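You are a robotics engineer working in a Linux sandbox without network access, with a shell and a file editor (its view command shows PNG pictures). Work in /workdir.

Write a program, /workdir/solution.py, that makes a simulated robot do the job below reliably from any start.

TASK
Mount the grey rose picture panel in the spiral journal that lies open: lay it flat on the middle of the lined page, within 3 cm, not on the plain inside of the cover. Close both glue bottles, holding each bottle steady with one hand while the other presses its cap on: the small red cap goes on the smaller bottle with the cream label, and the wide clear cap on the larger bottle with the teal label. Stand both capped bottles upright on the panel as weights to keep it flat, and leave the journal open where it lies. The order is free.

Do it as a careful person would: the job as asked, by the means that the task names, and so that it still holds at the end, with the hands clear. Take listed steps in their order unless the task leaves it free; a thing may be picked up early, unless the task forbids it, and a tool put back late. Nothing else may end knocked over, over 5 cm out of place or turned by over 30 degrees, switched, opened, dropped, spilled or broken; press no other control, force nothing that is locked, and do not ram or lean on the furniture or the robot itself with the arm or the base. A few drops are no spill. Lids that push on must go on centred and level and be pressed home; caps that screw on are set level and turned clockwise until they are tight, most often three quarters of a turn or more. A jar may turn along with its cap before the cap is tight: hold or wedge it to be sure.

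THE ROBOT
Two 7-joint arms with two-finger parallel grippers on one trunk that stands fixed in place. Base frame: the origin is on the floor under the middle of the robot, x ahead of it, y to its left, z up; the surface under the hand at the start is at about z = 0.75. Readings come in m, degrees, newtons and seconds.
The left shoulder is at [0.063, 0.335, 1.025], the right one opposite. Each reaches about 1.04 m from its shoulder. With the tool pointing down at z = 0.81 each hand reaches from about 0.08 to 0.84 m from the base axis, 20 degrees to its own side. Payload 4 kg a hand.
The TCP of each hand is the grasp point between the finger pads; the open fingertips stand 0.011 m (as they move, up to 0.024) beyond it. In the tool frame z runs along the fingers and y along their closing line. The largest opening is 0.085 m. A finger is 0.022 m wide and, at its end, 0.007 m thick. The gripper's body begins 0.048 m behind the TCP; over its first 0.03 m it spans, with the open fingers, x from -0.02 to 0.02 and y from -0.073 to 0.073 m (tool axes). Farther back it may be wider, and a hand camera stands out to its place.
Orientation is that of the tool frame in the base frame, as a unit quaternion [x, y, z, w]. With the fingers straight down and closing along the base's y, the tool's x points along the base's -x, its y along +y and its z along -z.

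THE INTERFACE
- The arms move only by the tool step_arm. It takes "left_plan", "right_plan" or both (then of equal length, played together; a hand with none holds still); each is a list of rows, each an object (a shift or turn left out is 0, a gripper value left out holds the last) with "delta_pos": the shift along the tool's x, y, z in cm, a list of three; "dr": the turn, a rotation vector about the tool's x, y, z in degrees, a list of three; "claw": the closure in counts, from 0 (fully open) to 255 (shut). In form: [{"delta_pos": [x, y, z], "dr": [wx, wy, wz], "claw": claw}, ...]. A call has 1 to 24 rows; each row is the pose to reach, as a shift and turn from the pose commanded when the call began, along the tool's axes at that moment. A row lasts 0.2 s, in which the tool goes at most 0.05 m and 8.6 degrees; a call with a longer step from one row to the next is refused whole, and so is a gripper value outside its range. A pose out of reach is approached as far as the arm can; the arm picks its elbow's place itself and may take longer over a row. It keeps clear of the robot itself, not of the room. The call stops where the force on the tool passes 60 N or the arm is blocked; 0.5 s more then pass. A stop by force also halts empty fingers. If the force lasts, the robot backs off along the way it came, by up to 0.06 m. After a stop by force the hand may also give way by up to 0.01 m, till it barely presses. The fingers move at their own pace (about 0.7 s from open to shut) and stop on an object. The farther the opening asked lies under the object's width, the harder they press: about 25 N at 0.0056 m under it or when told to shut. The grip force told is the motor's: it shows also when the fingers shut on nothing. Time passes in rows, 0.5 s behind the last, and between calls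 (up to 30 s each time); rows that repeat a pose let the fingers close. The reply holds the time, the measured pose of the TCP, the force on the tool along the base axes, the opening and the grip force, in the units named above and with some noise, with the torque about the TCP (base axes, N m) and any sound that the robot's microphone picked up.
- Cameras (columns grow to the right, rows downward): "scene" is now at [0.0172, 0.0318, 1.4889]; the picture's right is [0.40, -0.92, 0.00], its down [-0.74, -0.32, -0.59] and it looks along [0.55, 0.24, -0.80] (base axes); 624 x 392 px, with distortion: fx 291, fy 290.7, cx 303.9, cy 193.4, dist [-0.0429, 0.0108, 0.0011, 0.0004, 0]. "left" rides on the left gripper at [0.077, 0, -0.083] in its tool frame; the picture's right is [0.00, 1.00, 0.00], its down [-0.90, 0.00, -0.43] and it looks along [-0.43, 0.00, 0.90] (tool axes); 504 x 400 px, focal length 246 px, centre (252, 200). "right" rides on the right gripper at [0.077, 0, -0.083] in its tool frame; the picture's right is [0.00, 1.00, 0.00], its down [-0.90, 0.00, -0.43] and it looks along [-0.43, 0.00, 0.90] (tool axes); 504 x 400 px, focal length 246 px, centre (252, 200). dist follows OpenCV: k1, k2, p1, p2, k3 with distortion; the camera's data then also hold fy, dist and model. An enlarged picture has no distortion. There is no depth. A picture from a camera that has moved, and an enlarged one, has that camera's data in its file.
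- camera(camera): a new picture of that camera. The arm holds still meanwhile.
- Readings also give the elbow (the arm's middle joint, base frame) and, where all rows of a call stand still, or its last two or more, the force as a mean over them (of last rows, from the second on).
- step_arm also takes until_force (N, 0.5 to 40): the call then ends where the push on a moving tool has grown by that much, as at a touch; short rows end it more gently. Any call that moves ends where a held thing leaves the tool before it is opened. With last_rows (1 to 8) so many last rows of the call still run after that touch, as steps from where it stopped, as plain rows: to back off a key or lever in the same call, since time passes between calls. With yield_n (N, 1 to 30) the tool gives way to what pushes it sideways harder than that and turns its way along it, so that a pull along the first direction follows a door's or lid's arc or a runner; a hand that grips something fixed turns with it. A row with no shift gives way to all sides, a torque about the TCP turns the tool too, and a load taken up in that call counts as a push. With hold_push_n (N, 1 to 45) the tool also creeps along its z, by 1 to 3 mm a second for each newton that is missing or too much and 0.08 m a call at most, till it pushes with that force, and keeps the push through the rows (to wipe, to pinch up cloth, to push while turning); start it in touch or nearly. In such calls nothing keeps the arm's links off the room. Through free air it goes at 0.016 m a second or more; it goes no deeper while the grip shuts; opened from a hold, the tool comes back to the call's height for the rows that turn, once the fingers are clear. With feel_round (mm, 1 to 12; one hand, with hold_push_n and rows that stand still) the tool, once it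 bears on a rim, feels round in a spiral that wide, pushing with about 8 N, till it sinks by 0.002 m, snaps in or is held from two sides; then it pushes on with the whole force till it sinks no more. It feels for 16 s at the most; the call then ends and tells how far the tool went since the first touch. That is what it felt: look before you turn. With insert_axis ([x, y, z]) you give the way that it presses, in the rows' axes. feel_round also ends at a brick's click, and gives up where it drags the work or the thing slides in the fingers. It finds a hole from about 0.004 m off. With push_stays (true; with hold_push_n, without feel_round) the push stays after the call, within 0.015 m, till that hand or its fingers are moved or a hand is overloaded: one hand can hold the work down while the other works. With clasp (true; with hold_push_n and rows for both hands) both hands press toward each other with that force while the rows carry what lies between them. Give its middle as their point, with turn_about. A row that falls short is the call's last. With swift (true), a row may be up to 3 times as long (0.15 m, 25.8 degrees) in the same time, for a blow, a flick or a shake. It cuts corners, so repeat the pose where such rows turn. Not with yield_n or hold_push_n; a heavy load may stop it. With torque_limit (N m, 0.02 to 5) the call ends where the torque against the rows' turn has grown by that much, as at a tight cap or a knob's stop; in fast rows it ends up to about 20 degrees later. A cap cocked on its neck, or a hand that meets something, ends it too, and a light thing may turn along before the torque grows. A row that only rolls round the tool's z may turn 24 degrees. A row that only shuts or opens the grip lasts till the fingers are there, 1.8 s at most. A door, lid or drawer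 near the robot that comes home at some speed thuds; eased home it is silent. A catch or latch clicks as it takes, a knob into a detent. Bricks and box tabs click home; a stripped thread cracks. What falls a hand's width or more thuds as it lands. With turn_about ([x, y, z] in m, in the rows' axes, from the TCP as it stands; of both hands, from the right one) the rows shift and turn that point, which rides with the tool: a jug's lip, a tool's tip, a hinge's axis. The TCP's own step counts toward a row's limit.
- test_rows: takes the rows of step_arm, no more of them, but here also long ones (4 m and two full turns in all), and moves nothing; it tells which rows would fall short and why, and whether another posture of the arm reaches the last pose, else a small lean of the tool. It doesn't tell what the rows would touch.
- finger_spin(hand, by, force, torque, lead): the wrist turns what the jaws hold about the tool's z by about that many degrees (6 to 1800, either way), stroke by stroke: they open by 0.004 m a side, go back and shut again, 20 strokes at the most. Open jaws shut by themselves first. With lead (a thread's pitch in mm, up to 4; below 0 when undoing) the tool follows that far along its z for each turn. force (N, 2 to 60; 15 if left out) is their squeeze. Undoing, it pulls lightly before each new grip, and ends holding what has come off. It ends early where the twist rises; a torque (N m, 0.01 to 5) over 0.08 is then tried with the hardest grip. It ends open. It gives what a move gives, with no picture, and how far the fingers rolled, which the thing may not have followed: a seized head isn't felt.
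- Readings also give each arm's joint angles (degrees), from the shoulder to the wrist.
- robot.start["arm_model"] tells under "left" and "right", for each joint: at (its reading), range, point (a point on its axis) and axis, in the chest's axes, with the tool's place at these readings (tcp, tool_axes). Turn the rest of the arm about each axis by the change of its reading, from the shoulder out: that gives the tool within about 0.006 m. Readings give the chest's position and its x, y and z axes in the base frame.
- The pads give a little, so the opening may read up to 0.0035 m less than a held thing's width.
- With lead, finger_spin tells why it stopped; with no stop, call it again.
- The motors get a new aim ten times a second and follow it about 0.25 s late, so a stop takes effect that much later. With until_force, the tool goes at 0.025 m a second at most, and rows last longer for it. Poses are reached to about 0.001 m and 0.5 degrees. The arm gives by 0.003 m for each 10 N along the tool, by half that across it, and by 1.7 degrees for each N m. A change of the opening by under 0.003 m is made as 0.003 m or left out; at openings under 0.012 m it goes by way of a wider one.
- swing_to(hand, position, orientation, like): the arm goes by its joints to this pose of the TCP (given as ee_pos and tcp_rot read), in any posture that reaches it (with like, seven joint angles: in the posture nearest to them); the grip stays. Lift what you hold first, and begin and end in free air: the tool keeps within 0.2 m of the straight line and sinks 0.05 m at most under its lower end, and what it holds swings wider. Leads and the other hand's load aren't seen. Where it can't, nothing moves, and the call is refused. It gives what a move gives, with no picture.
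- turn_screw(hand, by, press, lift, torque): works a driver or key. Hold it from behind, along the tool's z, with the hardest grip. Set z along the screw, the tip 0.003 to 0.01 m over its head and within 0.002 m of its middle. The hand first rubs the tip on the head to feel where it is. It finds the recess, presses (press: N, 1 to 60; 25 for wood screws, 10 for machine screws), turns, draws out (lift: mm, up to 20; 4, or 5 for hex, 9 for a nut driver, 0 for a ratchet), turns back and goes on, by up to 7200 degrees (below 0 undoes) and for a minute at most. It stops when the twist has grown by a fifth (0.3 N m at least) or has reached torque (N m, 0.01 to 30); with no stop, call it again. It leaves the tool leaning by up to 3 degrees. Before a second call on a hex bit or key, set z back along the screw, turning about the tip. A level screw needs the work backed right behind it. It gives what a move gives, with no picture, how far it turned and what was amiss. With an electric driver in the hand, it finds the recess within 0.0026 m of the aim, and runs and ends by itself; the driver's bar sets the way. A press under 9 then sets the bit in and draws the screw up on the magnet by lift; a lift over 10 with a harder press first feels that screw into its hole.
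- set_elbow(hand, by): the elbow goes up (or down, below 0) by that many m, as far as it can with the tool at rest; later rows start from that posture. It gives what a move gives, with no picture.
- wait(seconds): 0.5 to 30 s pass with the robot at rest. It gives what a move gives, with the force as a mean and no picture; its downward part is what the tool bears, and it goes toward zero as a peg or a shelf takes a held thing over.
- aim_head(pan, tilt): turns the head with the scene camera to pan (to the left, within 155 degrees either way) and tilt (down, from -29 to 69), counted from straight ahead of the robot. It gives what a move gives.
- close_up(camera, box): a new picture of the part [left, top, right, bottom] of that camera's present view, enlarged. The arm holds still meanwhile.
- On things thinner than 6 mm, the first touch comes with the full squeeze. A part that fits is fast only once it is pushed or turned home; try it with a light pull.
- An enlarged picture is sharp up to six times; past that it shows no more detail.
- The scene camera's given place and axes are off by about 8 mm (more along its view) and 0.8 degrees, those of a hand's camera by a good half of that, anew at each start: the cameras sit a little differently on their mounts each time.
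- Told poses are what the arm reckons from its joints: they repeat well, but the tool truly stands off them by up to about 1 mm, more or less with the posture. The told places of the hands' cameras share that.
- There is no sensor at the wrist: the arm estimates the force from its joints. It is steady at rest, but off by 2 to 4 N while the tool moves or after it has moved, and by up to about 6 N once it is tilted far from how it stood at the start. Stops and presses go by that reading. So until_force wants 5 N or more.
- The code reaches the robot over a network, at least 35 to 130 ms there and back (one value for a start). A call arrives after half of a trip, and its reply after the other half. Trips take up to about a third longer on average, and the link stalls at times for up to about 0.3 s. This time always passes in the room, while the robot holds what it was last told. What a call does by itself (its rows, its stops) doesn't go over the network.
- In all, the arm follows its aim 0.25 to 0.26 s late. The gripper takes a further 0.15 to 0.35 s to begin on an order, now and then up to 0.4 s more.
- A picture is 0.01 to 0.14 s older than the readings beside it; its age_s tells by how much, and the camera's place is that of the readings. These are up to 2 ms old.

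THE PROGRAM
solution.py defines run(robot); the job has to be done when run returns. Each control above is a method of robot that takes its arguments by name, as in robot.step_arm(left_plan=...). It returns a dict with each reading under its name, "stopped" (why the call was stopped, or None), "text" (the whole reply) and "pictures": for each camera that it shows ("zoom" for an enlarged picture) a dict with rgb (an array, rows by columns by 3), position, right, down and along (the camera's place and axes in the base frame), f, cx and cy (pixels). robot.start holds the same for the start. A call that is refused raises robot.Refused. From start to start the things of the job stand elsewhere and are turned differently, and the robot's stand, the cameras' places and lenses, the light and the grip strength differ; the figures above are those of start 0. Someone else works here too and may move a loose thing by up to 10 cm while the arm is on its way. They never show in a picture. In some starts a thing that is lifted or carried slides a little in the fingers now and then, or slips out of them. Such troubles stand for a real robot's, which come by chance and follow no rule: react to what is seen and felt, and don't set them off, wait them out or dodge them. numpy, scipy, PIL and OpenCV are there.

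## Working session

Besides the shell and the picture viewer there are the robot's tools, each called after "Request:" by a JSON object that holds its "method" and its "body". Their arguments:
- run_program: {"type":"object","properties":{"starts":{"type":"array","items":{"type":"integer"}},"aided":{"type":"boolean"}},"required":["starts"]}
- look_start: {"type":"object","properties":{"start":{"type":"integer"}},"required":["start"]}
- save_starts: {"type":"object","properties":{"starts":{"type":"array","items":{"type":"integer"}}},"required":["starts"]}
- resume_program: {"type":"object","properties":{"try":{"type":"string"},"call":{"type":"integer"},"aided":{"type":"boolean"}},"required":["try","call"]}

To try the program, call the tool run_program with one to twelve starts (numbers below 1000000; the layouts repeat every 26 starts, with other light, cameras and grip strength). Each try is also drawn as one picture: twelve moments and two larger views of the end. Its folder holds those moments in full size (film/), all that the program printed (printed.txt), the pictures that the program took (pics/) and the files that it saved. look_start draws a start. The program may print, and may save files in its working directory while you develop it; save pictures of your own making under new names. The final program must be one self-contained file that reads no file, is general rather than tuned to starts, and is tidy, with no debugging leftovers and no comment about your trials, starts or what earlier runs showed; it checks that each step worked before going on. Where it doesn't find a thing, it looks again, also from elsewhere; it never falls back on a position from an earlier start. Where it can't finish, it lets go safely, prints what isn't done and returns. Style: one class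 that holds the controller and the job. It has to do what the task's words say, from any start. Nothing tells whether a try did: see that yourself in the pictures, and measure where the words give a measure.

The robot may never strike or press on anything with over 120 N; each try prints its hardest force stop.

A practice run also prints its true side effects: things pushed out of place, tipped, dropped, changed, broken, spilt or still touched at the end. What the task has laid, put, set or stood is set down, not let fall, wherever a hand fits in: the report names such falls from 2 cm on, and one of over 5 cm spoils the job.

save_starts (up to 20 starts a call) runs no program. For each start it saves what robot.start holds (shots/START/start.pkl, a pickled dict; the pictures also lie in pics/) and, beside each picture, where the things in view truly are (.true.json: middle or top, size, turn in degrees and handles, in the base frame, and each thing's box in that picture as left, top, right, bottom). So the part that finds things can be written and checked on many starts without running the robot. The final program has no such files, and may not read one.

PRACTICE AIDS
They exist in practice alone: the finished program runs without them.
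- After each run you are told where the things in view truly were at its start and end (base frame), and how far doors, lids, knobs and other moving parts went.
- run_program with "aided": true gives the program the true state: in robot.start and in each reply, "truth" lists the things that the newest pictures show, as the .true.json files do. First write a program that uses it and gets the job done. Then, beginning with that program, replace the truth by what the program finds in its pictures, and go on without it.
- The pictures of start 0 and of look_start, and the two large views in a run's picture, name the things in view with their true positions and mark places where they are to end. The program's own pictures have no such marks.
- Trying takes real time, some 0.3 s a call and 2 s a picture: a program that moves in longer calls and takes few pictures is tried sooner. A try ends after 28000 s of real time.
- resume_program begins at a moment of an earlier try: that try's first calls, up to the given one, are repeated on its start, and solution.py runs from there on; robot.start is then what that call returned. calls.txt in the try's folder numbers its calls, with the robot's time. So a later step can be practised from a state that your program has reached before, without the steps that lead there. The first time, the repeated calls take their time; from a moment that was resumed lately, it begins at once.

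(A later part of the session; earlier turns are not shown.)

```bash
cd /workdir && cat src/c_see.py
```

```text
    # ------------------------------------------------------------------ pictures

    def view(self, hand, picture):
        """A hand camera's picture with its true pose, and with the hand itself blanked out."""
        told = np.column_stack([picture['right'], picture['down'], picture['along']])
        turn = told @ CAMERA_AXES.T
        tool = (picture['position'] - turn @ CAMERA_AT, turn)
        eye, axes = self.chain(tool, self.mount.get(hand, (CAMERA_AT, CAMERA_AXES)))
        rgb = cv2.GaussianBlur(np.asarray(picture['rgb'], np.float32), (0, 0), 0.7)
        view = {'eye': eye, 'axes': axes, 'f': picture['f'], 'tool': tool, 'whole': rgb,
                'centre': np.array([picture['cx'], picture['cy']])}
        half = self.gap(hand) / 2
        tip = self.fingertip(2 * half) - 0.002
        hidden = np.zeros(rgb.shape[:2], np.uint8)
        parts = [list(product((-0.04, 0.034), (-0.045, 0.045), (-0.07, -0.075)))]
        for side in (-1, 1):
            pad = (side * (half - 0.0005), side * (half + 0.012))
            parts.append(list(product((-0.012, 0.012), pad, (tip, tip - 0.04))))
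            parts.append(list(product((-0.015, 0.015), pad, (tip - 0.032,)))
                         + list(product((-0.02, 0.02), (side * 0.012, side * 0.078), (-0.062,)))
                         + list(product((-0.015, 0.015), (side * (0.05 + 0.6 * half),), (tip - 0.048,))))
        for part in parts:
            corners = self.project(view, tool[0] + np.array(part) @ turn.T)
            cv2.fillConvexPoly(hidden, cv2.convexHull(corners.astype(np.int32)), 1)
        view['rgb'] = np.where(hidden[..., None] > 0, np.float32(np.nan), rgb)
        return view

    def look(self, hand, at=None, size=None):
        """Takes a picture; with a point and a size, an enlarged one of that much around the point."""
        if at is None:
            return self.view(hand, self.call('camera', camera=hand)['pictures'][hand])
        f, centre, (height, width) = self.lens[hand]
        eye, axes = self.chain(self.pose(hand), self.mount[hand])
        middle = self.project({'eye': eye, 'axes': axes, 'f': f, 'centre': centre}, at)
        half = np.clip(size / 2 * f / np.linalg.norm(at - eye), 36, height / 2)
        half = half * np.array([width / height, 1])
        middle = np.clip(middle, half, [width, height] - half)
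        box = [int(v) for v in (*(middle - half), *(middle + half))]
        return self.view(hand, self.call('close_up', camera=hand, box=box)['pictures']['zoom'])

    @staticmethod
    def project(view, points):
        seen = (np.asarray(points) - view['eye']) @ view['axes']
        return view['centre'] + view['f'] * seen[..., :2] / np.maximum(seen[..., 2:], 1e-3)

    def probe(self, view, points):
        """The colours that a view shows at points in space; NaN where it shows nothing."""
        pixels = (self.project(view, points) - 0.5).astype(np.float32).reshape(-1, 2)
        padded = np.resize(np.clip(pixels, -9, 9999), (len(pixels) // 1024 + 1, 1024, 2))
        colours = cv2.remap(view['rgb'], padded, None, cv2.INTER_LINEAR,
                            borderMode=cv2.BORDER_CONSTANT, borderValue=(np.nan,) * 3)
        return colours.reshape(-1, 3)[:len(pixels)].reshape(np.shape(points))

    @staticmethod
    def grid(xs, ys, z):
        return np.stack(np.broadcast_arrays(xs[:, None], ys[None, :], z), -1)

    @staticmethod
    def mean(values, axis=None, least=1, empty=0.0):
        """Mean of the values that were seen, or `empty` where there are fewer than `least`."""
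        count = np.isfinite(values).sum(axis)
        return np.where(count >= least, np.nansum(values, axis) / np.maximum(count, 1), empty)

    @staticmethod
    def tone(colours, kind):
        """One number for each colour, high for that kind of colour."""
        r, g, b = np.moveaxis(colours, -1, 0)
        if kind == 'pale':
            return b
        if kind == 'light':
            return g
        if kind == 'red':
            return np.maximum(r - g - np.abs(g - b), 0)
        if kind == 'teal':
            return (np.minimum(g, b) - r) / (g + 20)
        if kind == 'green':
            return (g - np.maximum(r, b)) / (g + 20)
        wood = (g > 0.48 * r) & (g < 0.82 * r) & (b < 0.72 * g) & (r > 25)
        return np.where(np.isnan(r), np.nan, wood)

    def contrast(self, view, inner, outer, kind):
        a, b = (self.tone(self.probe(view, points), kind) for points in (inner, outer))
        return (a - b) / (a + b + 20)

    # ------------------------------------------------------------------ shapes and their fit

    def outline(self, name, eye, spacing=0.0015):
        """Points and outward normals of a round thing's outline from an eye, in its own frame."""
        heights, radii = self.profile(name)
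        facing = np.arctan2(eye[1], eye[0])
        points, tangents = [], []

        def ring(height, radius, angle):
            return np.stack(np.broadcast_arrays(radius * np.cos(angle), radius * np.sin(angle), height), -1)

        for height, radius in zip(heights, radii):
            angles = facing + np.linspace(0, 2 * np.pi, 2 * int(np.pi * radius / spacing) + 4, endpoint=False)
            points.append(ring(height, radius, angles))
            tangents.append(ring(0.0, 1.0, angles + np.pi / 2))
        for h0, h1, r0, r1 in zip(heights, heights[1:], radii, radii[1:]):
            slope = (r1 - r0) / (h1 - h0)
            cosine = (r0 + slope * (eye[2] - h0)) / max(np.hypot(*eye[:2]), 1e-6)
            along = np.arange(h0 + spacing / 2, h1, spacing)
            for side in (-1, 1) if abs(cosine) < 1 else ():
                angle = facing + side * np.arccos(cosine)
                points.append(ring(along, r0 + slope * (along - h0), angle))
                tangents.append(ring(np.ones_like(along), slope, angle))
        points = np.vstack(points)
        rays = self.unit(points - eye)
        normals = self.unit(np.cross(np.vstack(tangents), rays))
        normals *= np.sign(np.sum(normals * (points - [0, 0, 1] * points), 1) + 1e-12)[:, None]
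        depth = np.linspace(-1, 1, 161)[:, None] * heights[-1]
        beside = (points + 0.0003 * normals)[:, None] + depth * rays[:, None]
        covered = np.hypot(beside[..., 0], beside[..., 1]) < np.interp(beside[..., 2], heights, radii, 0, 0)
        return points[~covered.any(1)], normals[~covered.any(1)]

    @staticmethod
    def frame_edges(half, sides=range(4), share=0.85):
        """Points and outward normals along sides (+x, +y, -x, -y) of a flat rectangle."""
        points, normals = [], []
        for side in sides:
            normal = np.roll([1.0, 0.0], side % 2) * (1 if side < 2 else -1)
            for t in np.linspace(-share, share, 20):
                points.append([*((normal + t * normal[::-1]) * half), 0.0])
                normals.append([*normal, 0.0])
        return np.array(points), np.array(normals)

    def fit(self, views, edges, pose, spread, kind, reaches, noise=1.0):
        """Moves a pose until the edges of its shape lie on edges in the pictures.

        edges(eye) gives points and normals in the shape's frame; the tone falls along the normals.
        spread is the doubt in the shift and the turn. Returns the pose and the share of edges met.
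        """
        spread = np.maximum(spread, 1e-7)

        def placed(x):
            return pose[0] + x[:3], Rotation.from_rotvec(x[3:]).as_matrix() @ pose[1]

        def misses(x):
            origin, turn = placed(x)
            return np.concatenate([np.sum((self.project(view, origin + local @ turn.T) - found) * across, 1)
                                   for view, local, found, across in targets])

        x = np.zeros(6)
        for reach in reaches:
            origin, turn = placed(x)
            steps = np.linspace(-reach, reach, 25)
            targets, shown = [], 0
            for view in views:
                local, normals = edges(turn.T @ (view['eye'] - origin))
                lines = origin + (local[:, None] + steps[:, None] * normals[:, None]) @ turn.T
                tones = self.tone(self.probe(view, lines), kind)
                seen = np.isfinite(tones).all(1)
                if not seen.any():
                    continue
                local, lines, tones = local[seen], lines[seen], tones[seen]
                fall = np.maximum(-np.gradient(cv2.blur(tones, (3, 1)), axis=1), 0)
                peak = np.argmax(fall * (1 - 0.6 * (steps / reach) ** 2), 1)
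                rows = np.arange(len(peak))
                weight = np.maximum(fall - 0.5 * fall[rows, peak, None], 0) + 1e-9
                weight *= np.abs(np.arange(25) - peak[:, None]) <= 5
                pixels = self.project(view, lines)
                found = np.sum(weight[..., None] * pixels, 1) / weight.sum(1)[:, None]
                before, after = tones[rows, np.maximum(peak - 6, 0)], tones[rows, np.minimum(peak + 6, 24)]
                real = (before - after) / (before + after + 20) > 0.03
                span = pixels[:, -1] - pixels[:, 0]
                tolerance = noise * max(0.7, 0.0003 * view['f'] / np.linalg.norm(view['eye'] - origin))
                targets.append((view, local[real], found[real], self.unit(span)[real] / tolerance))
                shown += len(local)
            if sum(len(target[1]) for target in targets) < 12:
                return pose, 0.0
            x = least_squares(lambda v: np.r_[misses(v), v / spread], x, x_scale=spread, loss='soft_l1').x
        return placed(x), np.sum(np.abs(misses(x)) < 1.5) / shown

    def fit_round(self, views, name, pose, spread, reaches):
        kind = 'red' if name == 'red cap' else 'pale'
        spacing = self.profile(name)[0][-1] / 50
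        return self.fit(views, lambda eye: self.outline(name, eye, spacing), pose, np.array(spread), kind, reaches)

    def calibrate(self, hand, picture):
        """Finds how a camera sits on its mount from the grey sides of the open finger pads."""
        view = self.view(hand, picture)
        view['rgb'] = view['whole']
        self.lens[hand] = (view['f'], view['centre'], view['rgb'].shape[:2])
        corners = np.array([[0.0444, -0.0268], [0.0443, 0.0079], [0.0496, 0.0079], [0.0497, -0.0268]])
        borders = [(0, 1, 0.06, 0.94, 16, (-1, 0)), (3, 2, 0.06, 0.7, 12, (1, 0)), (0, 3, 0.2, 0.8, 8, (0, -1))]
        points, normals, groups = [], [], []
        for side, (group, (a, b, first, last, count, normal)) in product((-1, 1), enumerate(borders)):
            for t in np.linspace(first, last, count):
                y, z = corners[a] + t * (corners[b] - corners[a])
                points.append([0.011, side * y, z] - CAMERA_AT)
                normals.append([0, side * normal[0], normal[1]])
                groups.append(group)
        points, normals, groups, turn = np.array(points), np.array(normals, float), np.array(groups), view['tool'][1]
        shifts = np.array(list(product(np.arange(-0.018, 0.0181, 0.0012), repeat=3)))
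        spots = view['eye'] + (shifts[:, None] + points[::2]) @ turn.T
        step = 0.0012 * normals[::2] @ turn.T
        contrast = np.clip(self.contrast(view, spots - step, spots + step, 'light'), -0.15, 0.25)
        best = shifts[np.argmax(sum(self.mean(contrast[:, groups[::2] == k], 1) for k in range(3)))]
        (origin, fitted), share = self.fit([view], lambda eye: (points, normals), (view['eye'] + turn @ best, turn),
                                           np.repeat([0.004, 0.004], 3), 'light', (0.002, 0.0012, 0.0012))
        if share > 0.6:
            self.mount[hand] = (CAMERA_AT + fitted.T @ (view['eye'] - origin), fitted.T @ turn @ CAMERA_AXES)
        return share > 0.6

    # ------------------------------------------------------------------ finding things

    def area(self, step, z, near=None, within=0.14):
        """A grid over the desk's part that the arms reach, or around a point."""
        low, high = (self.desk, (1.0, 0.56)) if near is None else (near[:2] - within, near[:2] + within)
        return self.grid(np.arange(low[0], high[0], step), np.arange(low[1], high[1], step), z)

    @staticmethod
    def peaks(spots, scores, count, apart):
        """The best spots, each some way from the better ones."""
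        scores, chosen = np.array(scores, float), []
        while len(chosen) < count and len(scores) and scores.max() > 0:
            chosen.append(int(np.argmax(scores)))
            scores[np.linalg.norm(spots - spots[chosen[-1]], axis=1) < apart] = 0
        return chosen

    def outline_score(self, views, name, feet, width):
        """How well a pale round thing that stood at each of the feet would stand out in the views."""
        scores = np.full((len(views), len(feet)), np.nan)
        cells = np.unique(np.floor(feet / 0.05), axis=0, return_inverse=True)[1].ravel()
        for (k, view), cell in product(enumerate(views), np.unique(cells)):
            here = feet[cells == cell]
            if np.isnan(self.probe(view, here + 0.01 * UP)).all():
                continue
            points, normals = self.outline(name, view['eye'] - here.mean(0), 0.005)
            spots = here[:, None] + points
            contrast = self.contrast(view, spots - width * normals, spots + width * normals, 'pale')
            scores[k, cells == cell] = self.mean(np.clip(contrast, -0.1, 0.25) * 4, 1, 0.6 * len(points), np.nan)
        return np.nansum(scores, 0) / np.maximum(np.isfinite(scores).sum(0), min(len(views), 1.6))

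    def shows(self, views, points, kind):
        """Mean tone at points over the views, each view's paleness counted in units of its wood's red."""
        return self.mean(np.array([self.tone(self.probe(view, points), kind) / (self.exposure(view) if kind in (
            'pale', 'light', 'red') else 1) for view in views]), 0, empty=np.nan)

    def exposure(self, view):
        if 'exposure' not in view:
            colours = view['rgb'][::4, ::4].reshape(-1, 3)
            wood = colours[self.tone(colours, 'wood') == 1]
            view['exposure'] = np.clip(np.median(wood[:, 0]), 55, 140) if len(wood) > 200 else 95.0
        return view['exposure']

    def find_bottle(self, views, name, near=None, level=TABLE):
        """The pose of an upright bottle, told from other things by its outline and its label."""
        top = self.profile(name)[0][-1]
        feet = self.area(0.003, level, near).reshape(-1, 3)
        for share in (0.55, 0.78):
            feet = feet[self.shows(views, feet + share * top * UP, 'pale') > 0.45]
        if not len(feet):
            return None
        scores = self.outline_score(views, name, feet, 0.003)
        best, best_score = None, 0.0
        for k in self.peaks(feet, scores, 4, 0.025):
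            pose, share = self.fit_round(views, name, (feet[k], np.eye(3)), [0.01, 0.01, 0, 0, 0, 0],
                                         (0.005, 0.003))
            label, shoulder = (self.teal_share(views, name, pose, band) for band in ((0.11, 0.35), (0.6, 0.78)))
            self.note(name, feet[k], scores[k], share, label, shoulder)
            if (label > 0.25) == (name == 'tacky bottle') and shoulder < 0.25 and share * scores[k] > best_score:
                best, best_score = pose, share * scores[k]
        return best if best_score > 0.2 else None

    def teal_share(self, views, name, pose, band):
        """How much of a bottle looks teal, where it faces the cameras, between two shares of its height."""
        heights, radii = self.profile(name)
        levels = np.linspace(*band, 8)[:, None] * PROFILES[name][-1][0] / 1000
        radius, tones = np.interp(levels, heights, radii), []
        for view in views:
            toward = pose[1].T @ (view['eye'] - pose[0])
            angles = np.arctan2(toward[1], toward[0]) + np.radians(np.arange(-50, 51, 10))
            wall = np.stack(np.broadcast_arrays(radius * np.cos(angles), radius * np.sin(angles), levels), -1)
            tones.append(self.tone(self.probe(view, pose[0] + wall @ pose[1].T), 'teal'))
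        return float(self.mean(np.where(np.isnan(tones), np.nan, np.array(tones) > 0.04)))

    def find_clear_cap(self, views, near=None):
        """The pose of the clear cap where it stands on its mouth."""
        feet = self.area(0.002, TABLE, near).reshape(-1, 3)
        pale = self.shows(views, feet + 0.016 * UP, 'pale')
        feet = feet[(pale > 0.45) & (pale < 1.7) & (np.linalg.norm(feet - SHOULDER['left'], axis=1) < 0.93)]
        around = [self.unit(np.array([x, y, 0.0])) for x, y in product((-1, 0, 1), repeat=2) if x or y]
        wood = self.shows(views, feet[:, None] + 0.034 * np.array(around), 'wood')
        feet = feet[self.mean(wood, 1) > 0.3]
        if not len(feet):
            return None
        scores = self.outline_score(views, 'clear cap', feet, 0.002)
        best, best_score = None, 0.0
        for k in self.peaks(feet, scores, 4, 0.015):
            pose, share = self.fit_round(views, 'clear cap', (feet[k], np.eye(3)), [0.01, 0.01, 0, 0, 0, 0],
                                         (0.004, 0.0025))
            self.note('clear', feet[k], scores[k], share)
            if share * scores[k] > best_score:
                best, best_score = pose, share * scores[k]
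        return best if best_score > 0.35 else None

    def find_red_cap(self, views, near=None):
        """The pose of the red cap's mouth, its z toward the tip, where it lies on its side."""
        heights, radii = self.profile('red cap')
        step = 0.001
        spots = self.area(step, TABLE + 0.008, near)
        best, best_score = None, 0.0
        for view in views:
            colours = self.probe(view, spots)
            red = np.nan_to_num(self.tone(colours, 'red') / (colours[..., 0] + 20)) > 0.36
            _, labels, stats, _ = cv2.connectedComponentsWithStats(red.astype(np.uint8))
            for label in np.flatnonzero(np.abs(stats[:, cv2.CC_STAT_AREA] * step ** 2 - 4.7e-4) < 3.3e-4):
                blob = spots[labels == label]
                middle = blob.mean(0)
                _, sizes, axes = np.linalg.svd(blob - middle, full_matrices=False)
                if not 0.005 < sizes[0] / np.sqrt(len(blob)) < 0.0125:
                    continue
                for way in (axes[0], -axes[0]):
                    axis = self.unit(way - 0.1 * UP)
                    guess = (middle - 0.45 * heights[-1] * way + 0.001 * UP, self.along(axis))
                    pose, share = self.fit_round([view], 'red cap', guess, [0.01, 0.01, 0, 0, 0, 0.3],
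                                                 (0.004, 0.002, 0.0015))
                    score = share * view['f'] / np.linalg.norm(view['eye'] - middle) / 1000
                    self.note('red', middle, way, len(blob), share, score)
                    if share > 0.6 and score > best_score:
                        best, best_score = pose, score
        return best

    def find_panel(self, views, near=None, level=TABLE):
        """The panel's pose, x along its length: a white band round a darker field with a pink rose."""
        spots = self.area(0.003, level + 0.001, near)
        rose = cv2.blur(np.nan_to_num(self.shows(views, spots, 'red')), (7, 7))
        pale = cv2.blur(np.nan_to_num(self.shows(views, spots, 'pale')), (7, 7))
        centres = spots[(rose > 0.12) & (pale > 0.5)]
        band, normals = self.frame_edges((0.054, 0.0435))
        band, normals = band[::2], normals[::2]
        best, best_score = None, 0.3
        for yaw in np.arange(0, 180, 4) if len(centres) else ():
            turn = self.turned(UP, yaw)
            white = centres[:, None] + band @ turn.T
            contrast = self.mean(np.array([self.contrast(view, white, white - 0.012 * normals @ turn.T, 'light')
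                                           for view in views]), 0, empty=np.nan)
            sides = self.mean(np.clip(contrast, -0.1, 0.3).reshape(len(centres), 4, -1) / 0.3, 2, 3)
            scores = np.sort(sides, 1)[:, :3].mean(1)
            if scores.max() > best_score:
                best, best_score = (centres[np.argmax(scores)], turn), scores.max()
        if best is None:
            return None
        inner, inward = self.frame_edges((0.051, 0.0405))
        outer, outward = self.frame_edges((0.06, 0.051), (1, 3))
        edges = (np.vstack([inner, outer]), np.vstack([-inward, outward])) if level == TABLE else (inner, -inward)
        pose, share = self.fit(views, lambda eye: edges, best, np.array([0.01, 0.01, 0, 0, 0, 0.1]), 'light',
                               (0.005, 0.003), noise=2.0)
        self.note('panel', best[0], best_score, share)
        return pose if share > 0.6 else None

    def find_page(self, views):
        """The lined page's pose: that half of the open journal's white oblong which shows ruling."""
        step = 0.006
        spots = self.area(step, PAGE, np.array([0.5, 0.1]), 0.6)
        white = np.clip(np.nan_to_num(self.shows(views, spots, 'pale')), 0, 1.2).astype(np.float32)
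        offsets = self.grid(*[np.arange(-35, 36) * step] * 2, 0.0)
        best, best_score = None, 0.5
        for yaw in range(0, 180, 3):
            turn = self.turned(UP, yaw)
            outside = np.max(np.abs(offsets @ turn)[..., :2] - [PAGE_HALF[0], 2 * PAGE_HALF[1]], -1)
            inner, rim = outside < 0, (outside >= 0) & (outside < 0.02)
            scores = cv2.filter2D(white, -1, inner / inner.sum() - rim / rim.sum(), borderType=cv2.BORDER_CONSTANT)
            if scores.max() > best_score:
                best, best_score = (spots[np.unravel_index(np.argmax(scores), scores.shape)], turn), scores.max()
        if best is None:
            return None
        halves = [self.chain(best, ([0, -side * PAGE_HALF[1], 0], np.diag([side, side, 1]))) for side in (1, -1)]
        ruling = [max(self.ruling(view, half) for view in views) for half in halves]
        edges = self.frame_edges(PAGE_HALF, (0, 2, 3))
        pose, share = self.fit(views, lambda eye: edges, halves[np.argmax(ruling)],
                               np.array([0.02, 0.02, 0, 0, 0, 0.1]), 'pale', (0.016, 0.008, 0.004), noise=2.0)
        self.note('page', best_score, ruling, share)
        return pose if share > 0.5 else None

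    def ruling(self, view, page):
        """How strongly a half of the journal shows fine lines that run toward the spiral."""
        local = self.grid(np.arange(-0.07, 0.07, 0.0004), np.arange(-0.045, 0.045, 0.002), 0.0)
        shade = self.mean(self.tone(self.probe(view, page[0] + local @ page[1].T), 'pale'), 1, empty=np.nan)
        shade = shade[np.isfinite(shade)].astype(np.float32)[None]
        return float(np.abs(shade - cv2.blur(shade, (25, 1))).mean()) if shade.size > 100 else 0.0

    def find_edge(self, views, start, way, length):
        """How far from a point on the desk its edge lies that way: the first long, straight change of colour."""
        across = np.arange(0, 0.5, 0.001)
        along = np.linspace(-length / 2, length / 2, 60)
        lines = start + across[:, None, None] * way + along[:, None] * np.cross(UP, way)
        change = []
        for view in views:
            colours = np.log(self.probe(view, lines) + 10)
            change.append(np.linalg.norm(colours[6:] - colours[:-6], axis=2))
        change = self.mean(np.array(change), 0, empty=np.nan)
        change = np.where(np.isfinite(change).sum(1) > 30, np.nanpercentile(
            np.where(np.isfinite(change).any(1)[:, None], change, 0), 35, axis=1), 0)
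        first = np.flatnonzero(change > max(0.12, 3 * np.median(change[:100])))
        self.note('edge', np.median(change[:100]), change[first[0]:first[0] + 12].max() if len(first) else change.max())
        if not len(first):
            return None
        weight = change[first[0]:first[0] + 12]
        weight = np.maximum(weight - 0.6 * weight.max(), 0)
        return float(np.average(across[first[0] + 3:][:len(weight)], weights=weight))

    def find_lamp(self, views):
        """The middle of the desk lamp's round green foot."""
        step = 0.005
        spots = self.area(step, TABLE + 0.01, np.array([0.6, 0.0]), 0.6)
        green = (np.nan_to_num(self.shows(views, spots, 'green')) > 0.03).astype(np.float32)
        disc = cv2.getStructuringElement(cv2.MORPH_ELLIPSE, (2 * round(0.085 / step) + 1,) * 2)
        scores = cv2.filter2D(green, -1, disc / disc.sum(), borderType=cv2.BORDER_CONSTANT)
        self.note('lamp', scores.max())
        return spots[np.unravel_index(np.argmax(scores), scores.shape)] if scores.max() > 0.3 else None

    def map_desk(self, views):
        """Notes for each cell of the desk how far it is from anything that is not bare wood."""
        spots = self.area(0.004, TABLE)
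        wood = np.nan_to_num(self.shows(views, spots, 'wood')) > 0.3
        wood[0], wood[:, 0] = False, False
        wood = cv2.morphologyEx(wood.astype(np.uint8), cv2.MORPH_OPEN, np.ones((2, 2), np.uint8))
        self.bare = cv2.distanceTransform(wood, cv2.DIST_L2, 5) * 0.004
```

```bash
cd /workdir && sed -n 1,330p src/d_job.py
```

```text
    def find(self, name, views, near=None):
        if name == 'panel':
            return self.find_panel(views, self.page[0], PAGE) or self.find_panel(views, near)
        if name in CAP_OF:
            return self.find_bottle(views, name, near)
        return self.find_clear_cap(views, near) if name == 'clear cap' else self.find_red_cap(views, near)

    def find_room(self, views):
        """Finds what stays in place: the desk's edges, the lamp and the lined page."""
        middle = np.array([0.5, -0.1, TABLE])
        front, right = (self.find_edge(views, middle, -way, length) for way, length in zip(np.eye(3), (0.5, 0.34)))
        self.lamp = self.find_lamp(views)
        page = self.find_page(views)
        if front and right and page:
            self.desk, self.page = middle[:2] - [front, right - 0.003], page
            self.note('room', self.desk, self.lamp, page[0], self.bearing(page[1][:, 1]))
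        return self.page is not None

    def still_stands(self, name, views):
        """Whether a capped bottle's colours show where they should."""
        pose = self.things[name]
        if name == 'tacky bottle':
            share = self.teal_share(views, name, pose, (0.11, 0.35))
            self.note('stands', name, share)
            return share > 0.25
        cap = self.raised(pose, SEAT_HEIGHT[name])
        share = self.fit_round(views, 'red cap', cap, [0.005, 0.005, 0.002, 0, 0, 0], (0.008, 0.004, 0.002))[1]
        self.note('stands', name, share)
        return share > 0.5

    def survey(self):
        """Looks over the desk with both hands' cameras, also from elsewhere, until all things are found."""
        for hand in SIDE:
            self.go_home(hand)
        views, found = [], {}
        wanted = [*CAP_OF, 'panel'] + [cap for name, cap in CAP_OF.items() if name not in self.capped]
        for sweep in SWEEPS:
            for place in sweep:
                self.move_hands({hand: self.lookout(hand, place) for hand in SIDE})
                views += [self.look(hand) for hand in SIDE]
            self.checkpoint('survey', views)
            if self.page is None and not self.find_room(views):
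                continue
            for name in wanted:
                stays = name in CAP_OF and self.on_panel(name) and self.still_stands(name, views)
                found[name] = self.things[name] if stays else found.get(name) or self.find(name, views)
                if stays:
                    found['panel'] = self.things['panel']
            if all(found.values()):
                break
        if found.get('red cap'):
            closer = self.look('left', found['red cap'][0], 0.1)
            found['red cap'] = self.find_red_cap([closer], found['red cap'][0]) or found['red cap']
        self.move_hands({hand: self.lookout(hand, HOME) for hand in SIDE})
        if self.page is None:
            raise Trouble('the journal or the edges of the desk were not found')
        self.things = {name: pose for name, pose in found.items() if pose}
        self.map_desk(views)
        self.note('survey', *[v for name, pose in self.things.items() for v in (name, pose[0])])

    def look_again(self, hand, name):
        """Finds a thing anew from where a hand is, and tells how far it is from where it was."""
        was = self.things[name]
        pose = None
        if name != 'panel':
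            top = self.profile(name)[0][-1]
            view = self.look(hand, was[0] + top / 2 * was[1][:, 2], top + 0.03)
            self.checkpoint('again', [view])
            spread = [0.005, 0.005, 0, 0, 0, 0 if was[1][2, 2] > 0.9 else 0.2]
            pose, share = self.fit_round([view], name, was, spread, (0.006, 0.003, 0.0015))
            self.note('again', name, 1000 * (pose[0] - was[0]), share)
            pose = pose if share > 0.45 else None
        pose = pose or self.find(name, [self.look(hand)], was[0])
        if pose is None:
            raise Trouble(f'the {name} is not where it was')
        self.things[name] = pose
        return np.linalg.norm(pose[0] - was[0])

    # ------------------------------------------------------------------ taking and setting down

    def best_grasp(self, hand, name, grasps, but=()):
        """Of (pose, cost) pairs, the one in reach with the best mix of room and cost, and its room."""
        obstacles, best = self.obstacles(hand, (name, *but)), (-np.inf, None, -np.inf)
        for grasp, cost in sorted(grasps, key=lambda pair: pair[1]):
            if 0.03 - cost < best[0]:
                break
            poses = [self.backed(grasp, by) for by in (0, 0.03, 0.06, 0.1)]
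            if self.in_reach(hand, poses[0]) and self.in_reach(hand, poses[-1]):
                room = self.apart(self.swept(hand, poses, self.opening(name)), obstacles).min()
                best = max(best, (min(room, 0.03) - cost, grasp, room), key=lambda entry: entry[0])
        return best[1:]

    def opening(self, name):
        return {'tacky bottle': 0.070, 'paper bottle': 0.062, 'clear cap': 0.035, 'red cap': 0.026}[name]

    def holding(self, name, foot, bearing):
        """The pose in which the right hand holds an upright bottle by its body."""
        turn = self.tool(bearing, 70)
        return foot + HOLD_HEIGHT[name] * UP - 0.003 * turn[:, 2], turn

    def bottle_grasp(self, name):
        grasps = [(self.holding(name, self.things[name][0], bearing), 0.0002 * abs(bearing - 60))
                  for bearing in range(-40, 135, 5)]
        return self.best_grasp('right', name, grasps)

    def lying_grasp(self, cap, turn):
        """The fingertips just over the desk on both sides of a lying cap, and how deep it would sit between them."""
        mouth, axis = self.things[cap][0], self.things[cap][1][:, 2]
        radius, grip = self.profile(cap)[1][0], mouth + 0.008 * axis
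        middle = grip + 0.007 * np.sign(axis @ turn[:, 0]) * turn[:, 0]
        lowest = middle[2] - 0.011 * abs(turn[2, 0]) - (radius + 0.009) * abs(turn[2, 1])
        depth = (lowest - mouth[2] + radius) / -turn[2, 2]
        return (middle + (depth - self.fingertip(2 * radius)) * turn[:, 2] + 0.004 * UP, turn), depth

    def cap_grasp(self, cap, but=()):
        """A grasp from above that leaves the cap's mouth free: a standing cap by its top, a lying one across."""
        mouth, axis = self.things[cap][0], self.things[cap][1][:, 2]
        grasps = []
        if axis[2] > 0.9:
            above = mouth + (self.fingertip(0) + self.profile(cap)[0][-1] - 0.016) * UP
            grasps = [((above, self.tool(bearing)), 0.0001 * abs(bearing - 45)) for bearing in range(-120, 150, 15)]
        elif -160 < self.bearing(axis) < 30:
            for roll in range(-12, 13, 2):
                turn = self.tool(self.bearing(axis), 2 + np.degrees(np.arcsin(axis[2])))
                grasp, depth = self.lying_grasp(cap, self.turned(self.unit(axis * [1, 1, 0]), roll) @ turn)
                grasps += [(grasp, -depth)] if depth > 0.004 else []
        return self.best_grasp('left', cap, grasps, but)

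    def shifting_grasp(self, cap, but=()):
        """Any grasp on a lying cap, with the hand leaning and askew as far as reach and room demand."""
        axis, grasps = self.things[cap][1][:, 2], []
        for facing, skew, lean, roll in product((1, -1), range(-20, 21, 10), range(-20, 51, 10), range(-20, 21, 4)):
            bearing = self.bearing(facing * axis) + skew
            turn = self.turned(self.turned(UP, bearing)[:, 0], roll) @ self.tool(bearing, lean)
            grasp, depth = self.lying_grasp(cap, turn)
            if depth > 0.0015 and abs(bearing) < 130:
                grasps.append((grasp, 0.0002 * abs(skew) - 4 * min(depth, 0.006)))
        return self.best_grasp('left', cap, grasps, but)

    def reach_for(self, hand, name, choose):
        """Brings the open fingers round a thing, looking again on the way in case it has been moved."""
        self.set_gap(hand, self.opening(name))
        for _ in range(3):
            grasp, room = choose(name)
            if room < 0.003:
                raise Trouble(f'no room or reach to take the {name}')
            self.travel(hand, self.backed(grasp, 0.1))
            for back in (0.04, 0.0):
                was = self.things[name]
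                if self.look_again(hand, name) > 0.012:
                    break
                if self.things[name][1][2, 2] > 0.9:
                    grasp = (grasp[0] + self.things[name][0] - was[0], grasp[1])
                else:
                    grasp = self.chain(self.things[name], self.chain(self.inverse(was), grasp))
                self.move(hand, self.backed(grasp, back), 0.015)
            else:
                return
            self.move(hand, self.backed(grasp, 0.1))
        raise Trouble(f'the {name} keeps changing its place')

    def grip(self, hand, name):
        self.set_gap(hand, 0)
        self.held[hand] = (name, self.chain(self.inverse(self.pose(hand)), self.things.pop(name)))
        self.taken[hand] = self.pose(hand)
        self.note('grip', name, self.gap(hand) * 1000, 1000 * self.held[hand][1][0])
        if self.lost(hand):
            raise Trouble(f'the {name} is not in the fingers')

    def in_hand(self, hand):
        return self.chain(self.pose(hand), self.held[hand][1])

    def release(self, hand):
        """Opens the fingers, gently at first, and draws them back."""
        name = self.held[hand][0]
        self.things[name] = self.in_hand(hand)
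        del self.held[hand]
        self.set_gap(hand, self.gap(hand) + 0.012)
        self.move(hand, self.backed(self.pose(hand), 0.07), 0.015)

    def take_bottle(self, name):
        grasp, room = self.bottle_grasp(name)
        if grasp and room < 0.008:
            self.make_room(self.swept('right', [grasp, self.backed(grasp, 0.1)]), name)
        self.grip_bottle(name)

    def grip_bottle(self, name):
        if self.pose('right')[1][2, 2] < -0.5:
            self.swing('right', (np.array([0.62, -0.1, 1.03]), self.tool(45, 70)), 'level')
        self.reach_for('right', name, self.bottle_grasp)
        self.grip('right', name)

    def carry_bottle(self, foot, bearing):
        """Carries the held bottle low over the desk and sets it down upright, still held."""
        name = self.held['right'][0]
        goal = self.holding(name, foot, bearing)
        start = self.pose('right')
        lift = max(foot[2], self.in_hand('right')[0][2], CLUTTER - 0.008) + 0.014
        self.move('right', self.raised(start, lift - self.in_hand('right')[0][2]), 0.01)
        self.travel('right', self.raised(goal, lift - foot[2]), low=True)
        self.touch('right', lift - foot[2], 7)
        self.taken['right'] = self.pose('right')
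        origin = self.in_hand('right')[0]
        self.note('down', name, 1000 * (origin - foot))
        self.held['right'] = (name, self.chain(self.inverse(self.pose('right')), (np.r_[origin[:2], foot[2]], np.eye(3))))

    def free_spots(self, name, ideal):
        """Bare places on the desk for a bottle, the nearest to an ideal one first."""
        spots = self.area(0.004, TABLE)[::4, ::4][self.bare[::4, ::4] > 0.034]
        others = [pose[0] for other, pose in self.things.items() if other != name]
        spots = spots[cdist(spots, others).min(1) > 0.09] if others else spots
        return spots[np.argsort(np.linalg.norm(spots[:, :2] - ideal, axis=1))]

    def can_hold(self, name, foot, bearing, room):
        """Whether the right hand has the reach and the room to set a bottle down and draw back."""
        poses = [self.backed(self.holding(name, foot, bearing), by) for by in (0, 0.07)]
        return all(self.in_reach('right', pose) for pose in poses) and self.apart(
            self.placed(self.hand_balls(0.055), poses), self.obstacles('right', (name,))).min() > room

    def make_room(self, balls, but=None):
        """Sets aside any bottle that stands where a hand or its load has to go."""
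        for name in CAP_OF:
            if name == but or name not in self.things or self.on_panel(name):
                continue
            if self.apart(self.placed(self.thing_balls(name), [self.things[name]]), balls)[0] > 0.012:
                continue
            self.note('park', name)
            self.grip_bottle(name)
            for foot, bearing in product(self.free_spots(name, self.page[0][:2] + [0.27, -0.22]), (60, 40, 80, 20)):
                clear = self.apart(self.placed(self.thing_balls(name), [(foot, np.eye(3))]), balls)[0] > 0.04
                if clear and self.can_hold(name, foot, bearing, 0.02):
                    break
            else:
                raise Trouble(f'no place to set the {name} aside')
            self.carry_bottle(foot, bearing)
            self.release('right')

    # ------------------------------------------------------------------ the panel

    def panel_frame(self):
        """The panel's pose with its y to the robot's left, and its half width that way."""
        centre, turn = self.things['panel']
        quarters = round((90 - self.bearing(turn[:, 1])) / 90)
        return (centre, turn @ self.turned(UP, 90 * quarters)), PANEL_HALF[1 - quarters % 2]

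    def panel_off_page(self):
        return self.page[0] - self.things['panel'][0]

    def push_poses(self):
        """Where two fingertips start and end a push that leaves the panel's side over the desk's right edge."""
        (centre, turn), half = self.panel_frame()
        y = self.desk[1] + half - 0.035
        drift = 0.33 * abs(centre[1] - y)
        x = np.clip(self.desk[0] + 0.14, centre[0] - drift, centre[0] + drift)
        height = TABLE + self.fingertip(0.066)
        first = centre + (half + 0.02) * turn[:, 1]
        return ((np.r_[first[:2], height], self.tool(self.bearing(-turn[:, 1]))),
                (np.array([x, y + half + 0.011, height]), self.tool(-90)))

    def push_panel(self):
        hand = 'right'
        for _ in range(3):
            self.make_room(self.swept(hand, self.path(self.push_poses()), 0.066,
                                      ('panel', (np.array([0.064, 0, 0.017]), self.turned(UP, 90)))))
            if self.pose(hand)[1][2, 2] > -0.5:
                self.go_home(hand)
            self.set_gap(hand, 0.066)
            self.travel(hand, self.raised(self.push_poses()[0], 0.17))
            if self.look_again(hand, 'panel') < 0.015:
                break
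        first, last = self.push_poses()
        self.travel(hand, self.raised(first, 0.012))
        self.touch(hand, 0.012, 5)
        level = self.pose(hand)[0][2]
        self.call('step_arm', right_plan=[{}] * 3, hold_push_n=8)
        self.move(hand, (np.r_[last[0][:2], level], last[1]), 0.015, hold_push_n=8)
        self.things['panel'] = (last[0] * [1, 1, 0] + [0, -0.064, TABLE + 0.001], self.things['panel'][1])
        origin, turn = self.pose(hand)
        self.move(hand, (origin + [0, 0.006, 0.02], turn), 0.01)
        self.move(hand, (origin + [0, 0.02, 0.2], turn))
        self.look_again(hand, 'panel')

    def overhang(self):
        (centre, _), half = self.panel_frame()
        return self.desk[1] - (centre[1] - half)

    def panel_grasp(self):
        """Fingers level with the desk's top, one over and one under the overhanging side."""
        (centre, turn), half = self.panel_frame()
        pinch = np.r_[(centre - (half - 0.02) * turn[:, 1])[:2], TABLE + 0.0005]
        for skew in range(2, 26, 4):
            grasp = self.backed((pinch, self.tool(self.bearing(turn[:, 1]) - skew, 90, 90)), self.fingertip(0))
            if self.in_reach('right', grasp) and self.in_reach('right', self.backed(grasp, 0.05)):
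                return grasp
        raise Trouble('the panel is out of reach at the edge')

    def laying_pose(self, in_hand, half):
        """The tool's pose when the panel slopes down to the page with its far side in place."""
        slope = self.page[1] @ self.turned([1, 0, 0], -35)
        far = self.page[0] + half * self.page[1][:, 1] + 0.0025 * UP
        return self.chain((far - half * slope[:, 1], slope), self.inverse(in_hand))

    def lay_panel(self):
        hand, toward = 'right', self.page[1][:, 1]
        laying = (self.page[0] - 0.085 * toward + 0.03 * UP, self.tool(self.bearing(toward), 55, 90))
        beside = [(laying[0] - 0.02 * self.page[1][:, 0] * side, laying[1]) for side in (-1, 1)]
        self.make_room(self.swept(hand, beside, 0.017))
        for _ in range(3):
            if 0.026 < self.overhang() and abs(self.bearing(self.panel_frame()[0][1][:, 0])) < 12:
                break
            self.push_panel()
            self.note('overhang', self.overhang())
        else:
            raise Trouble('the panel did not come to overhang the edge')
        self.checkpoint('pushed')
        grasp, (frame, half) = self.panel_grasp(), self.panel_frame()
        self.things['panel'] = frame
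        if self.pose(hand)[1][2, 2] > -0.5:
            self.go_home(hand)
        self.set_gap(hand, 0.028)
        steep = self.turned(grasp[1][:, 0] * np.sign(np.cross(grasp[1][:, 0], grasp[1][:, 2])[2]), -45) @ grasp[1]
        self.travel(hand, (self.backed(grasp, 0.08)[0] + 0.11 * UP, steep))
        self.move(hand, self.backed(grasp, 0.05))
        self.move(hand, grasp, 0.015)
        self.grip(hand, 'panel')
        laying = self.laying_pose(self.held[hand][1], half)
        self.move(hand, self.raised(grasp, 0.03), 0.01)
        self.move(hand, (grasp[0] + (laying[0][2] + 0.028 - grasp[0][2]) * UP, laying[1]), 0.015)
        self.travel(hand, self.raised(laying, 0.028), low=True)
```

```bash
cd /workdir && sed -n '331,$p' src/d_job.py
```

```text
        self.move(hand, laying, 0.006)
        if self.lost(hand):
            raise Trouble('the panel slipped from the fingers')
        del self.held[hand]
        self.set_gap(hand, 0.0168)
        under = laying[1][:, 1] * -np.sign(laying[1][2, 1])
        tip = self.page[0] - (half - 0.013) * toward + 0.004 * UP
        resting = self.backed((tip - 0.016 * under, laying[1]), self.fingertip(0))
        self.move(hand, resting, 0.006)
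        self.move(hand, (resting[0] - 0.03 * toward, resting[1]), 0.004)
        self.move(hand, self.raised(self.pose(hand), 0.05), 0.02)

    def nudge_panel(self):
        """Draws the panel to the middle of the page with two fingertips on top of it."""
        hand = 'left'
        self.set_gap(hand, 0.048)
        above = (self.things['panel'][0] + (self.fingertip(0.048) + 0.012) * UP, self.tool(0))
        self.travel(hand, above)
        self.touch(hand, 0.012, 5)
        origin, turn = self.pose(hand)
        self.move(hand, (origin + self.panel_off_page() * [1, 1, 0], turn), 0.005, hold_push_n=6)
        self.move(hand, self.raised(self.pose(hand), 0.04), 0.02)

    # ------------------------------------------------------------------ the bottles

    def capping_pose(self, in_hand, mouth, bearing):
        """The left hand's pose with the cap upright, its camera facing the hand that holds the bottle."""
        turn = self.along(UP, in_hand[1][:, 2])
        facing = bearing if turn[2, 2] < -0.7 else bearing - 180
        turn = self.turned(UP, facing - self.bearing(turn @ [1, 0, 1])) @ turn
        return mouth - turn @ in_hand[0], turn

    def capping_place(self, name, fetch):
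        """A bare spot where both hands have room to cap the held bottle, and the holding hand's bearing."""
        cap = CAP_OF[name]
        load = (cap, self.chain(self.inverse(fetch), self.things[cap]))
        fetching = self.swept('left', [fetch, self.backed(fetch, 0.1)], self.opening(cap))
        others = self.obstacles('left', (name, cap))[len(self.swept('right', [fetch])[0]):]
        standing = self.things[cap][1][2, 2] > 0.9
        ideal = self.page[0][:2] + ([0.13, -0.27] if standing else [0.21, -0.22])
        for foot, bearing in product(self.free_spots(name, ideal), (55, 40, 70, 85) if standing else (70, 60, 80)):
            poses = [self.capping_pose(load[1], foot + (SEAT_HEIGHT[name] + by) * UP, bearing) for by in (0, 0.05)]
            poses.append(self.backed(poses[0], 0.07))
            if not all(self.in_reach('left', pose) for pose in poses) or not self.can_hold(name, foot, bearing, 0.02):
                continue
            holder = self.swept('right', [self.holding(name, foot, bearing)])
            if min(self.apart(self.swept('left', poses, 0.03, load), others).min(), self.apart(holder, fetching)[0]) > 0.025:
                return foot, bearing
        raise Trouble(f'no place to cap the {name}')

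    def take_cap(self, cap, choose):
        self.reach_for('left', cap, choose)
        if self.things[cap][1][2, 2] < 0.9:
            self.set_gap('left', 2 * self.profile(cap)[1][0] + 0.005)
            self.touch('left', 0.004, 5)
        self.grip('left', cap)
        self.move('left', self.raised(self.pose('left'), 0.018), 0.006)

    def room_for_cap(self, cap, choose, but=None):
        """Sets aside the bottles that stand in the way of a grasp on a cap, and returns that grasp."""
        grasp, room = choose(cap, (but,))
        if grasp is None:
            raise Trouble(f'the {cap} is out of reach')
        if room < 0.008:
            self.make_room(self.swept('left', [grasp, self.backed(grasp, 0.1)], self.opening(cap)), but)
        return choose(cap, (but,))[0]

    def shift_cap(self, cap):
        """Moves a lying cap to a bare spot where the fingers can come straight down on it."""
        self.room_for_cap(cap, self.shifting_grasp)
        self.take_cap(cap, self.shifting_grasp)
        in_hand, radius = self.held['left'][1], self.profile(cap)[1][0]
        forward = self.pose('left')[1][:, 0] * np.sign(in_hand[1][0, 2])
        turn = self.turned(UP, np.clip(-self.bearing(self.turned(UP, 90) @ forward), -80, 80))
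        turn = turn @ self.pose('left')[1]
        for spot in self.free_spots(cap, self.page[0][:2] + [0.27, -0.14]):
            goal = (spot + (radius + 0.02) * UP - turn @ in_hand[0], turn)
            room = self.apart(self.swept('left', [goal, self.backed(goal, 0.07)]), self.obstacles('left')).min()
            if room > 0.03 and self.in_reach('left', goal) and self.in_reach('left', (spot + 0.03 * UP, self.tool(0))):
                break
        else:
            raise Trouble(f'no place to lay the {cap}')
        self.travel('left', goal, low=True)
        self.touch('left', 0.02, 5)
        self.release('left')
        axis = self.unit(turn @ [np.sign(in_hand[1][0, 2]), 0, 0] * [1, 1, 0]) + self.things[cap][1][:, 2] * UP
        self.things[cap] = (spot + radius * UP, self.along(self.unit(axis)))
        self.look_again('left', cap)

    def sight_load(self, hand, doubt):
        """Measures how a hand's load sits between the fingers, as it may have slid in their plane."""
        name, was = self.held[hand]
        top = self.profile(name)[0][-1]
        origin, turn = self.in_hand(hand)
        view = self.look(hand, origin + (top - min(top / 2, 0.025)) * turn[:, 2], 0.07)
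        view['eye'], view['axes'] = self.mount[hand]
        if name == 'red cap':
            view['rgb'] = view['whole']
        self.checkpoint('sight', [view])
        spread = [doubt, 0.001, doubt, 0.02, 25 * doubt, 0.02]
        seen, share = self.fit_round([view], name, was, spread, (0.005, 0.0025, 0.0012))
        self.note('sight', name, 1000 * (seen[0] - was[0]), self.span(seen, was)[1], share)
        if share > 0.6 and name == 'red cap':
            self.held[hand] = (name, seen)
        return share > 0.6

    def press_cap(self, name, bearing):
        """Lines the cap up over the nozzle by sight and presses it down until it snaps home."""
        def over(height, aside=0.0):
            mouth = self.in_hand('right')[0] + height * UP + aside * self.turned(UP, bearing)[:, 1]
            return self.capping_pose(self.held['left'][1], mouth, bearing)

        seat, top = SEAT_HEIGHT[name], self.profile(name)[0][-1]
        for _ in range(3):
            self.travel('left', over(top + 0.02, 0.06))
            self.sight_load('left', 0.004)
            self.move('left', over(top + 0.012), 0.015)
            self.move('left', over(top - 0.003), 0.008)
            self.checkpoint('aligned', [self.look(hand, self.in_hand('left')[0], 0.075) for hand in SIDE])
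            self.snapped = False
            self.touch('left', top - seat - 0.008, 5)
            self.note('touch', 1000 * (self.in_hand('left')[0] - self.in_hand('right')[0]))
            down = (self.pose('left')[1].T @ -UP).tolist()
            for push in (18, 28):
                if not self.snapped:
                    self.call('step_arm', left_plan=[{}] * 4, hold_push_n=push, feel_round=3, insert_axis=down)
                    self.note('press', 1000 * (self.in_hand('left')[0] - self.in_hand('right')[0]), self.state['left_ft_force'])
            if self.snapped:
                return
            self.checkpoint('pressed', [self.look(hand, self.in_hand('left')[0], 0.075) for hand in SIDE])
            self.note('no snap')
            self.move('left', self.raised(self.pose('left'), top - seat + 0.02), 0.008)
        raise Trouble(f'the cap did not snap onto the {name}')

    def close_bottle(self, name):
        """Caps a bottle on the bare desk; the right hand holds it throughout and afterwards."""
        cap = CAP_OF[name]
        for _ in range(3):
            if self.things[cap][1][2, 2] < 0.9 and self.cap_grasp(cap, CAP_OF)[0] is None:
                self.shift_cap(cap)
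        self.go_home('left')
        self.checkpoint('shifted')
        fetch = self.room_for_cap(cap, self.cap_grasp, name)
        self.take_bottle(name)
        foot, bearing = self.capping_place(name, fetch)
        self.note('station', foot, bearing)
        self.carry_bottle(foot, bearing)
        self.set_gap('right', self.gap('right') + 0.008)
        self.set_gap('right', 0)
        self.checkpoint('held')
        self.sight_load('right', 0.002)
        self.take_cap(cap, self.cap_grasp)
        self.press_cap(name, bearing)
        self.capped.add(name)
        self.release('left')
        del self.things[cap]
        self.go_home('left')
        self.checkpoint('capped')

    def stand_on_panel(self, name):
        if 'right' not in self.held:
            self.take_bottle(name)
        foot = self.things['panel'][0] + self.page[1] @ ON_PANEL[name]
        for room, bearing in product((0.012, 0.004), (70, 80, 60, 90, 50, 100)):
            if self.can_hold(name, foot, bearing, room):
                break
        else:
            raise Trouble(f'no room for the {name} on the panel')
        self.carry_bottle(foot, bearing)
        self.release('right')

    # ------------------------------------------------------------------ the job

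    def panel_laid(self):
        return 'panel' in self.things and np.linalg.norm(self.panel_off_page()) < 0.018

    def on_panel(self, name):
        if name not in self.things or 'panel' not in self.things:
            return False
        offset = self.chain(self.inverse(self.things['panel']), self.things[name])[0]
        return bool(np.all(np.abs(offset) < [PANEL_HALF[0] - 0.015, PANEL_HALF[1] - 0.015, 0.008]))

    def undone(self):
        """What is left to do, by the latest look."""
        return ([] if self.panel_laid() else ['lay the panel on the lined page']) + [
            task for name in CAP_OF for task, done in ((f'cap the {name}', name in self.capped),
                                                       (f'stand the {name} on the panel', self.on_panel(name)))
            if not done]

    def need(self, *names):
        for name in names:
            if name not in self.things:
                raise Trouble(f'the {name} was not found')

    def next_step(self):
        self.need('panel')
        if not self.panel_laid():
            return self.nudge_panel() if self.things['panel'][0][2] > PAGE - 0.005 else self.lay_panel()
        name = next(name for name in CAP_OF if name not in self.capped or not self.on_panel(name))
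        self.need(name)
        if name not in self.capped:
            self.need(CAP_OF[name])
            self.close_bottle(name)
        return self.stand_on_panel(name)

    def put_back(self, hand):
        """Returns a hand's load to where it last stood."""
        goal = self.taken[hand]
        if self.span(self.pose(hand), goal)[0] > 0.006:
            self.move(hand, self.raised(self.pose(hand), 0.025), 0.01)
            self.travel(hand, self.raised(goal, 0.03), low=True)
            self.move(hand, goal, 0.004, until_force=8)
        self.release(hand)

    def let_go(self):
        """Frees both hands, setting down what they still hold."""
        for hand in SIDE:
            if hand in self.held and not self.lost(hand):
                self.put_back(hand)
            elif hand in self.held:
                del self.held[hand]
                self.set_gap(hand, 0.06)
                self.move(hand, self.backed(self.pose(hand), 0.06), 0.015)

    def prepare(self):
        """Calibrates the hands' cameras and rolls the wrists to the middle of their range."""
        pictures = {hand: self.robot.start['pictures'][hand] for hand in SIDE}
        rolls = {hand: -side * self.state[hand + '_joint angles'][6] for hand, side in SIDE.items()}
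        for hand in SIDE:
            self.calibrate(hand, pictures[hand])
        self.call('step_arm', **{hand + '_plan': [{'dr': [0, 0, rolls[hand] * row / 8]} for row in range(1, 9)]
                                 for hand in SIDE})
        for hand in SIDE:
            self.move(hand, self.lookout(hand, HOME))
            if hand not in self.mount and not self.calibrate(hand, self.call('camera', camera=hand)['pictures'][hand]):
                self.mount[hand] = (CAMERA_AT, CAMERA_AXES)

    def run(self):
        self.prepare()
        for _ in range(8):
            try:
                self.survey()
                if not self.undone():
                    print('The job is done.')
                    return
                self.checkpoint('step')
                self.next_step()
            except (Trouble, self.robot.Refused) as trouble:
                print('Trouble:', trouble)
                self.debug_trouble()
                self.let_go()
        print('Not done:', '; '.join(self.undone()))


def run(robot):
    JournalJob(robot).run()
```

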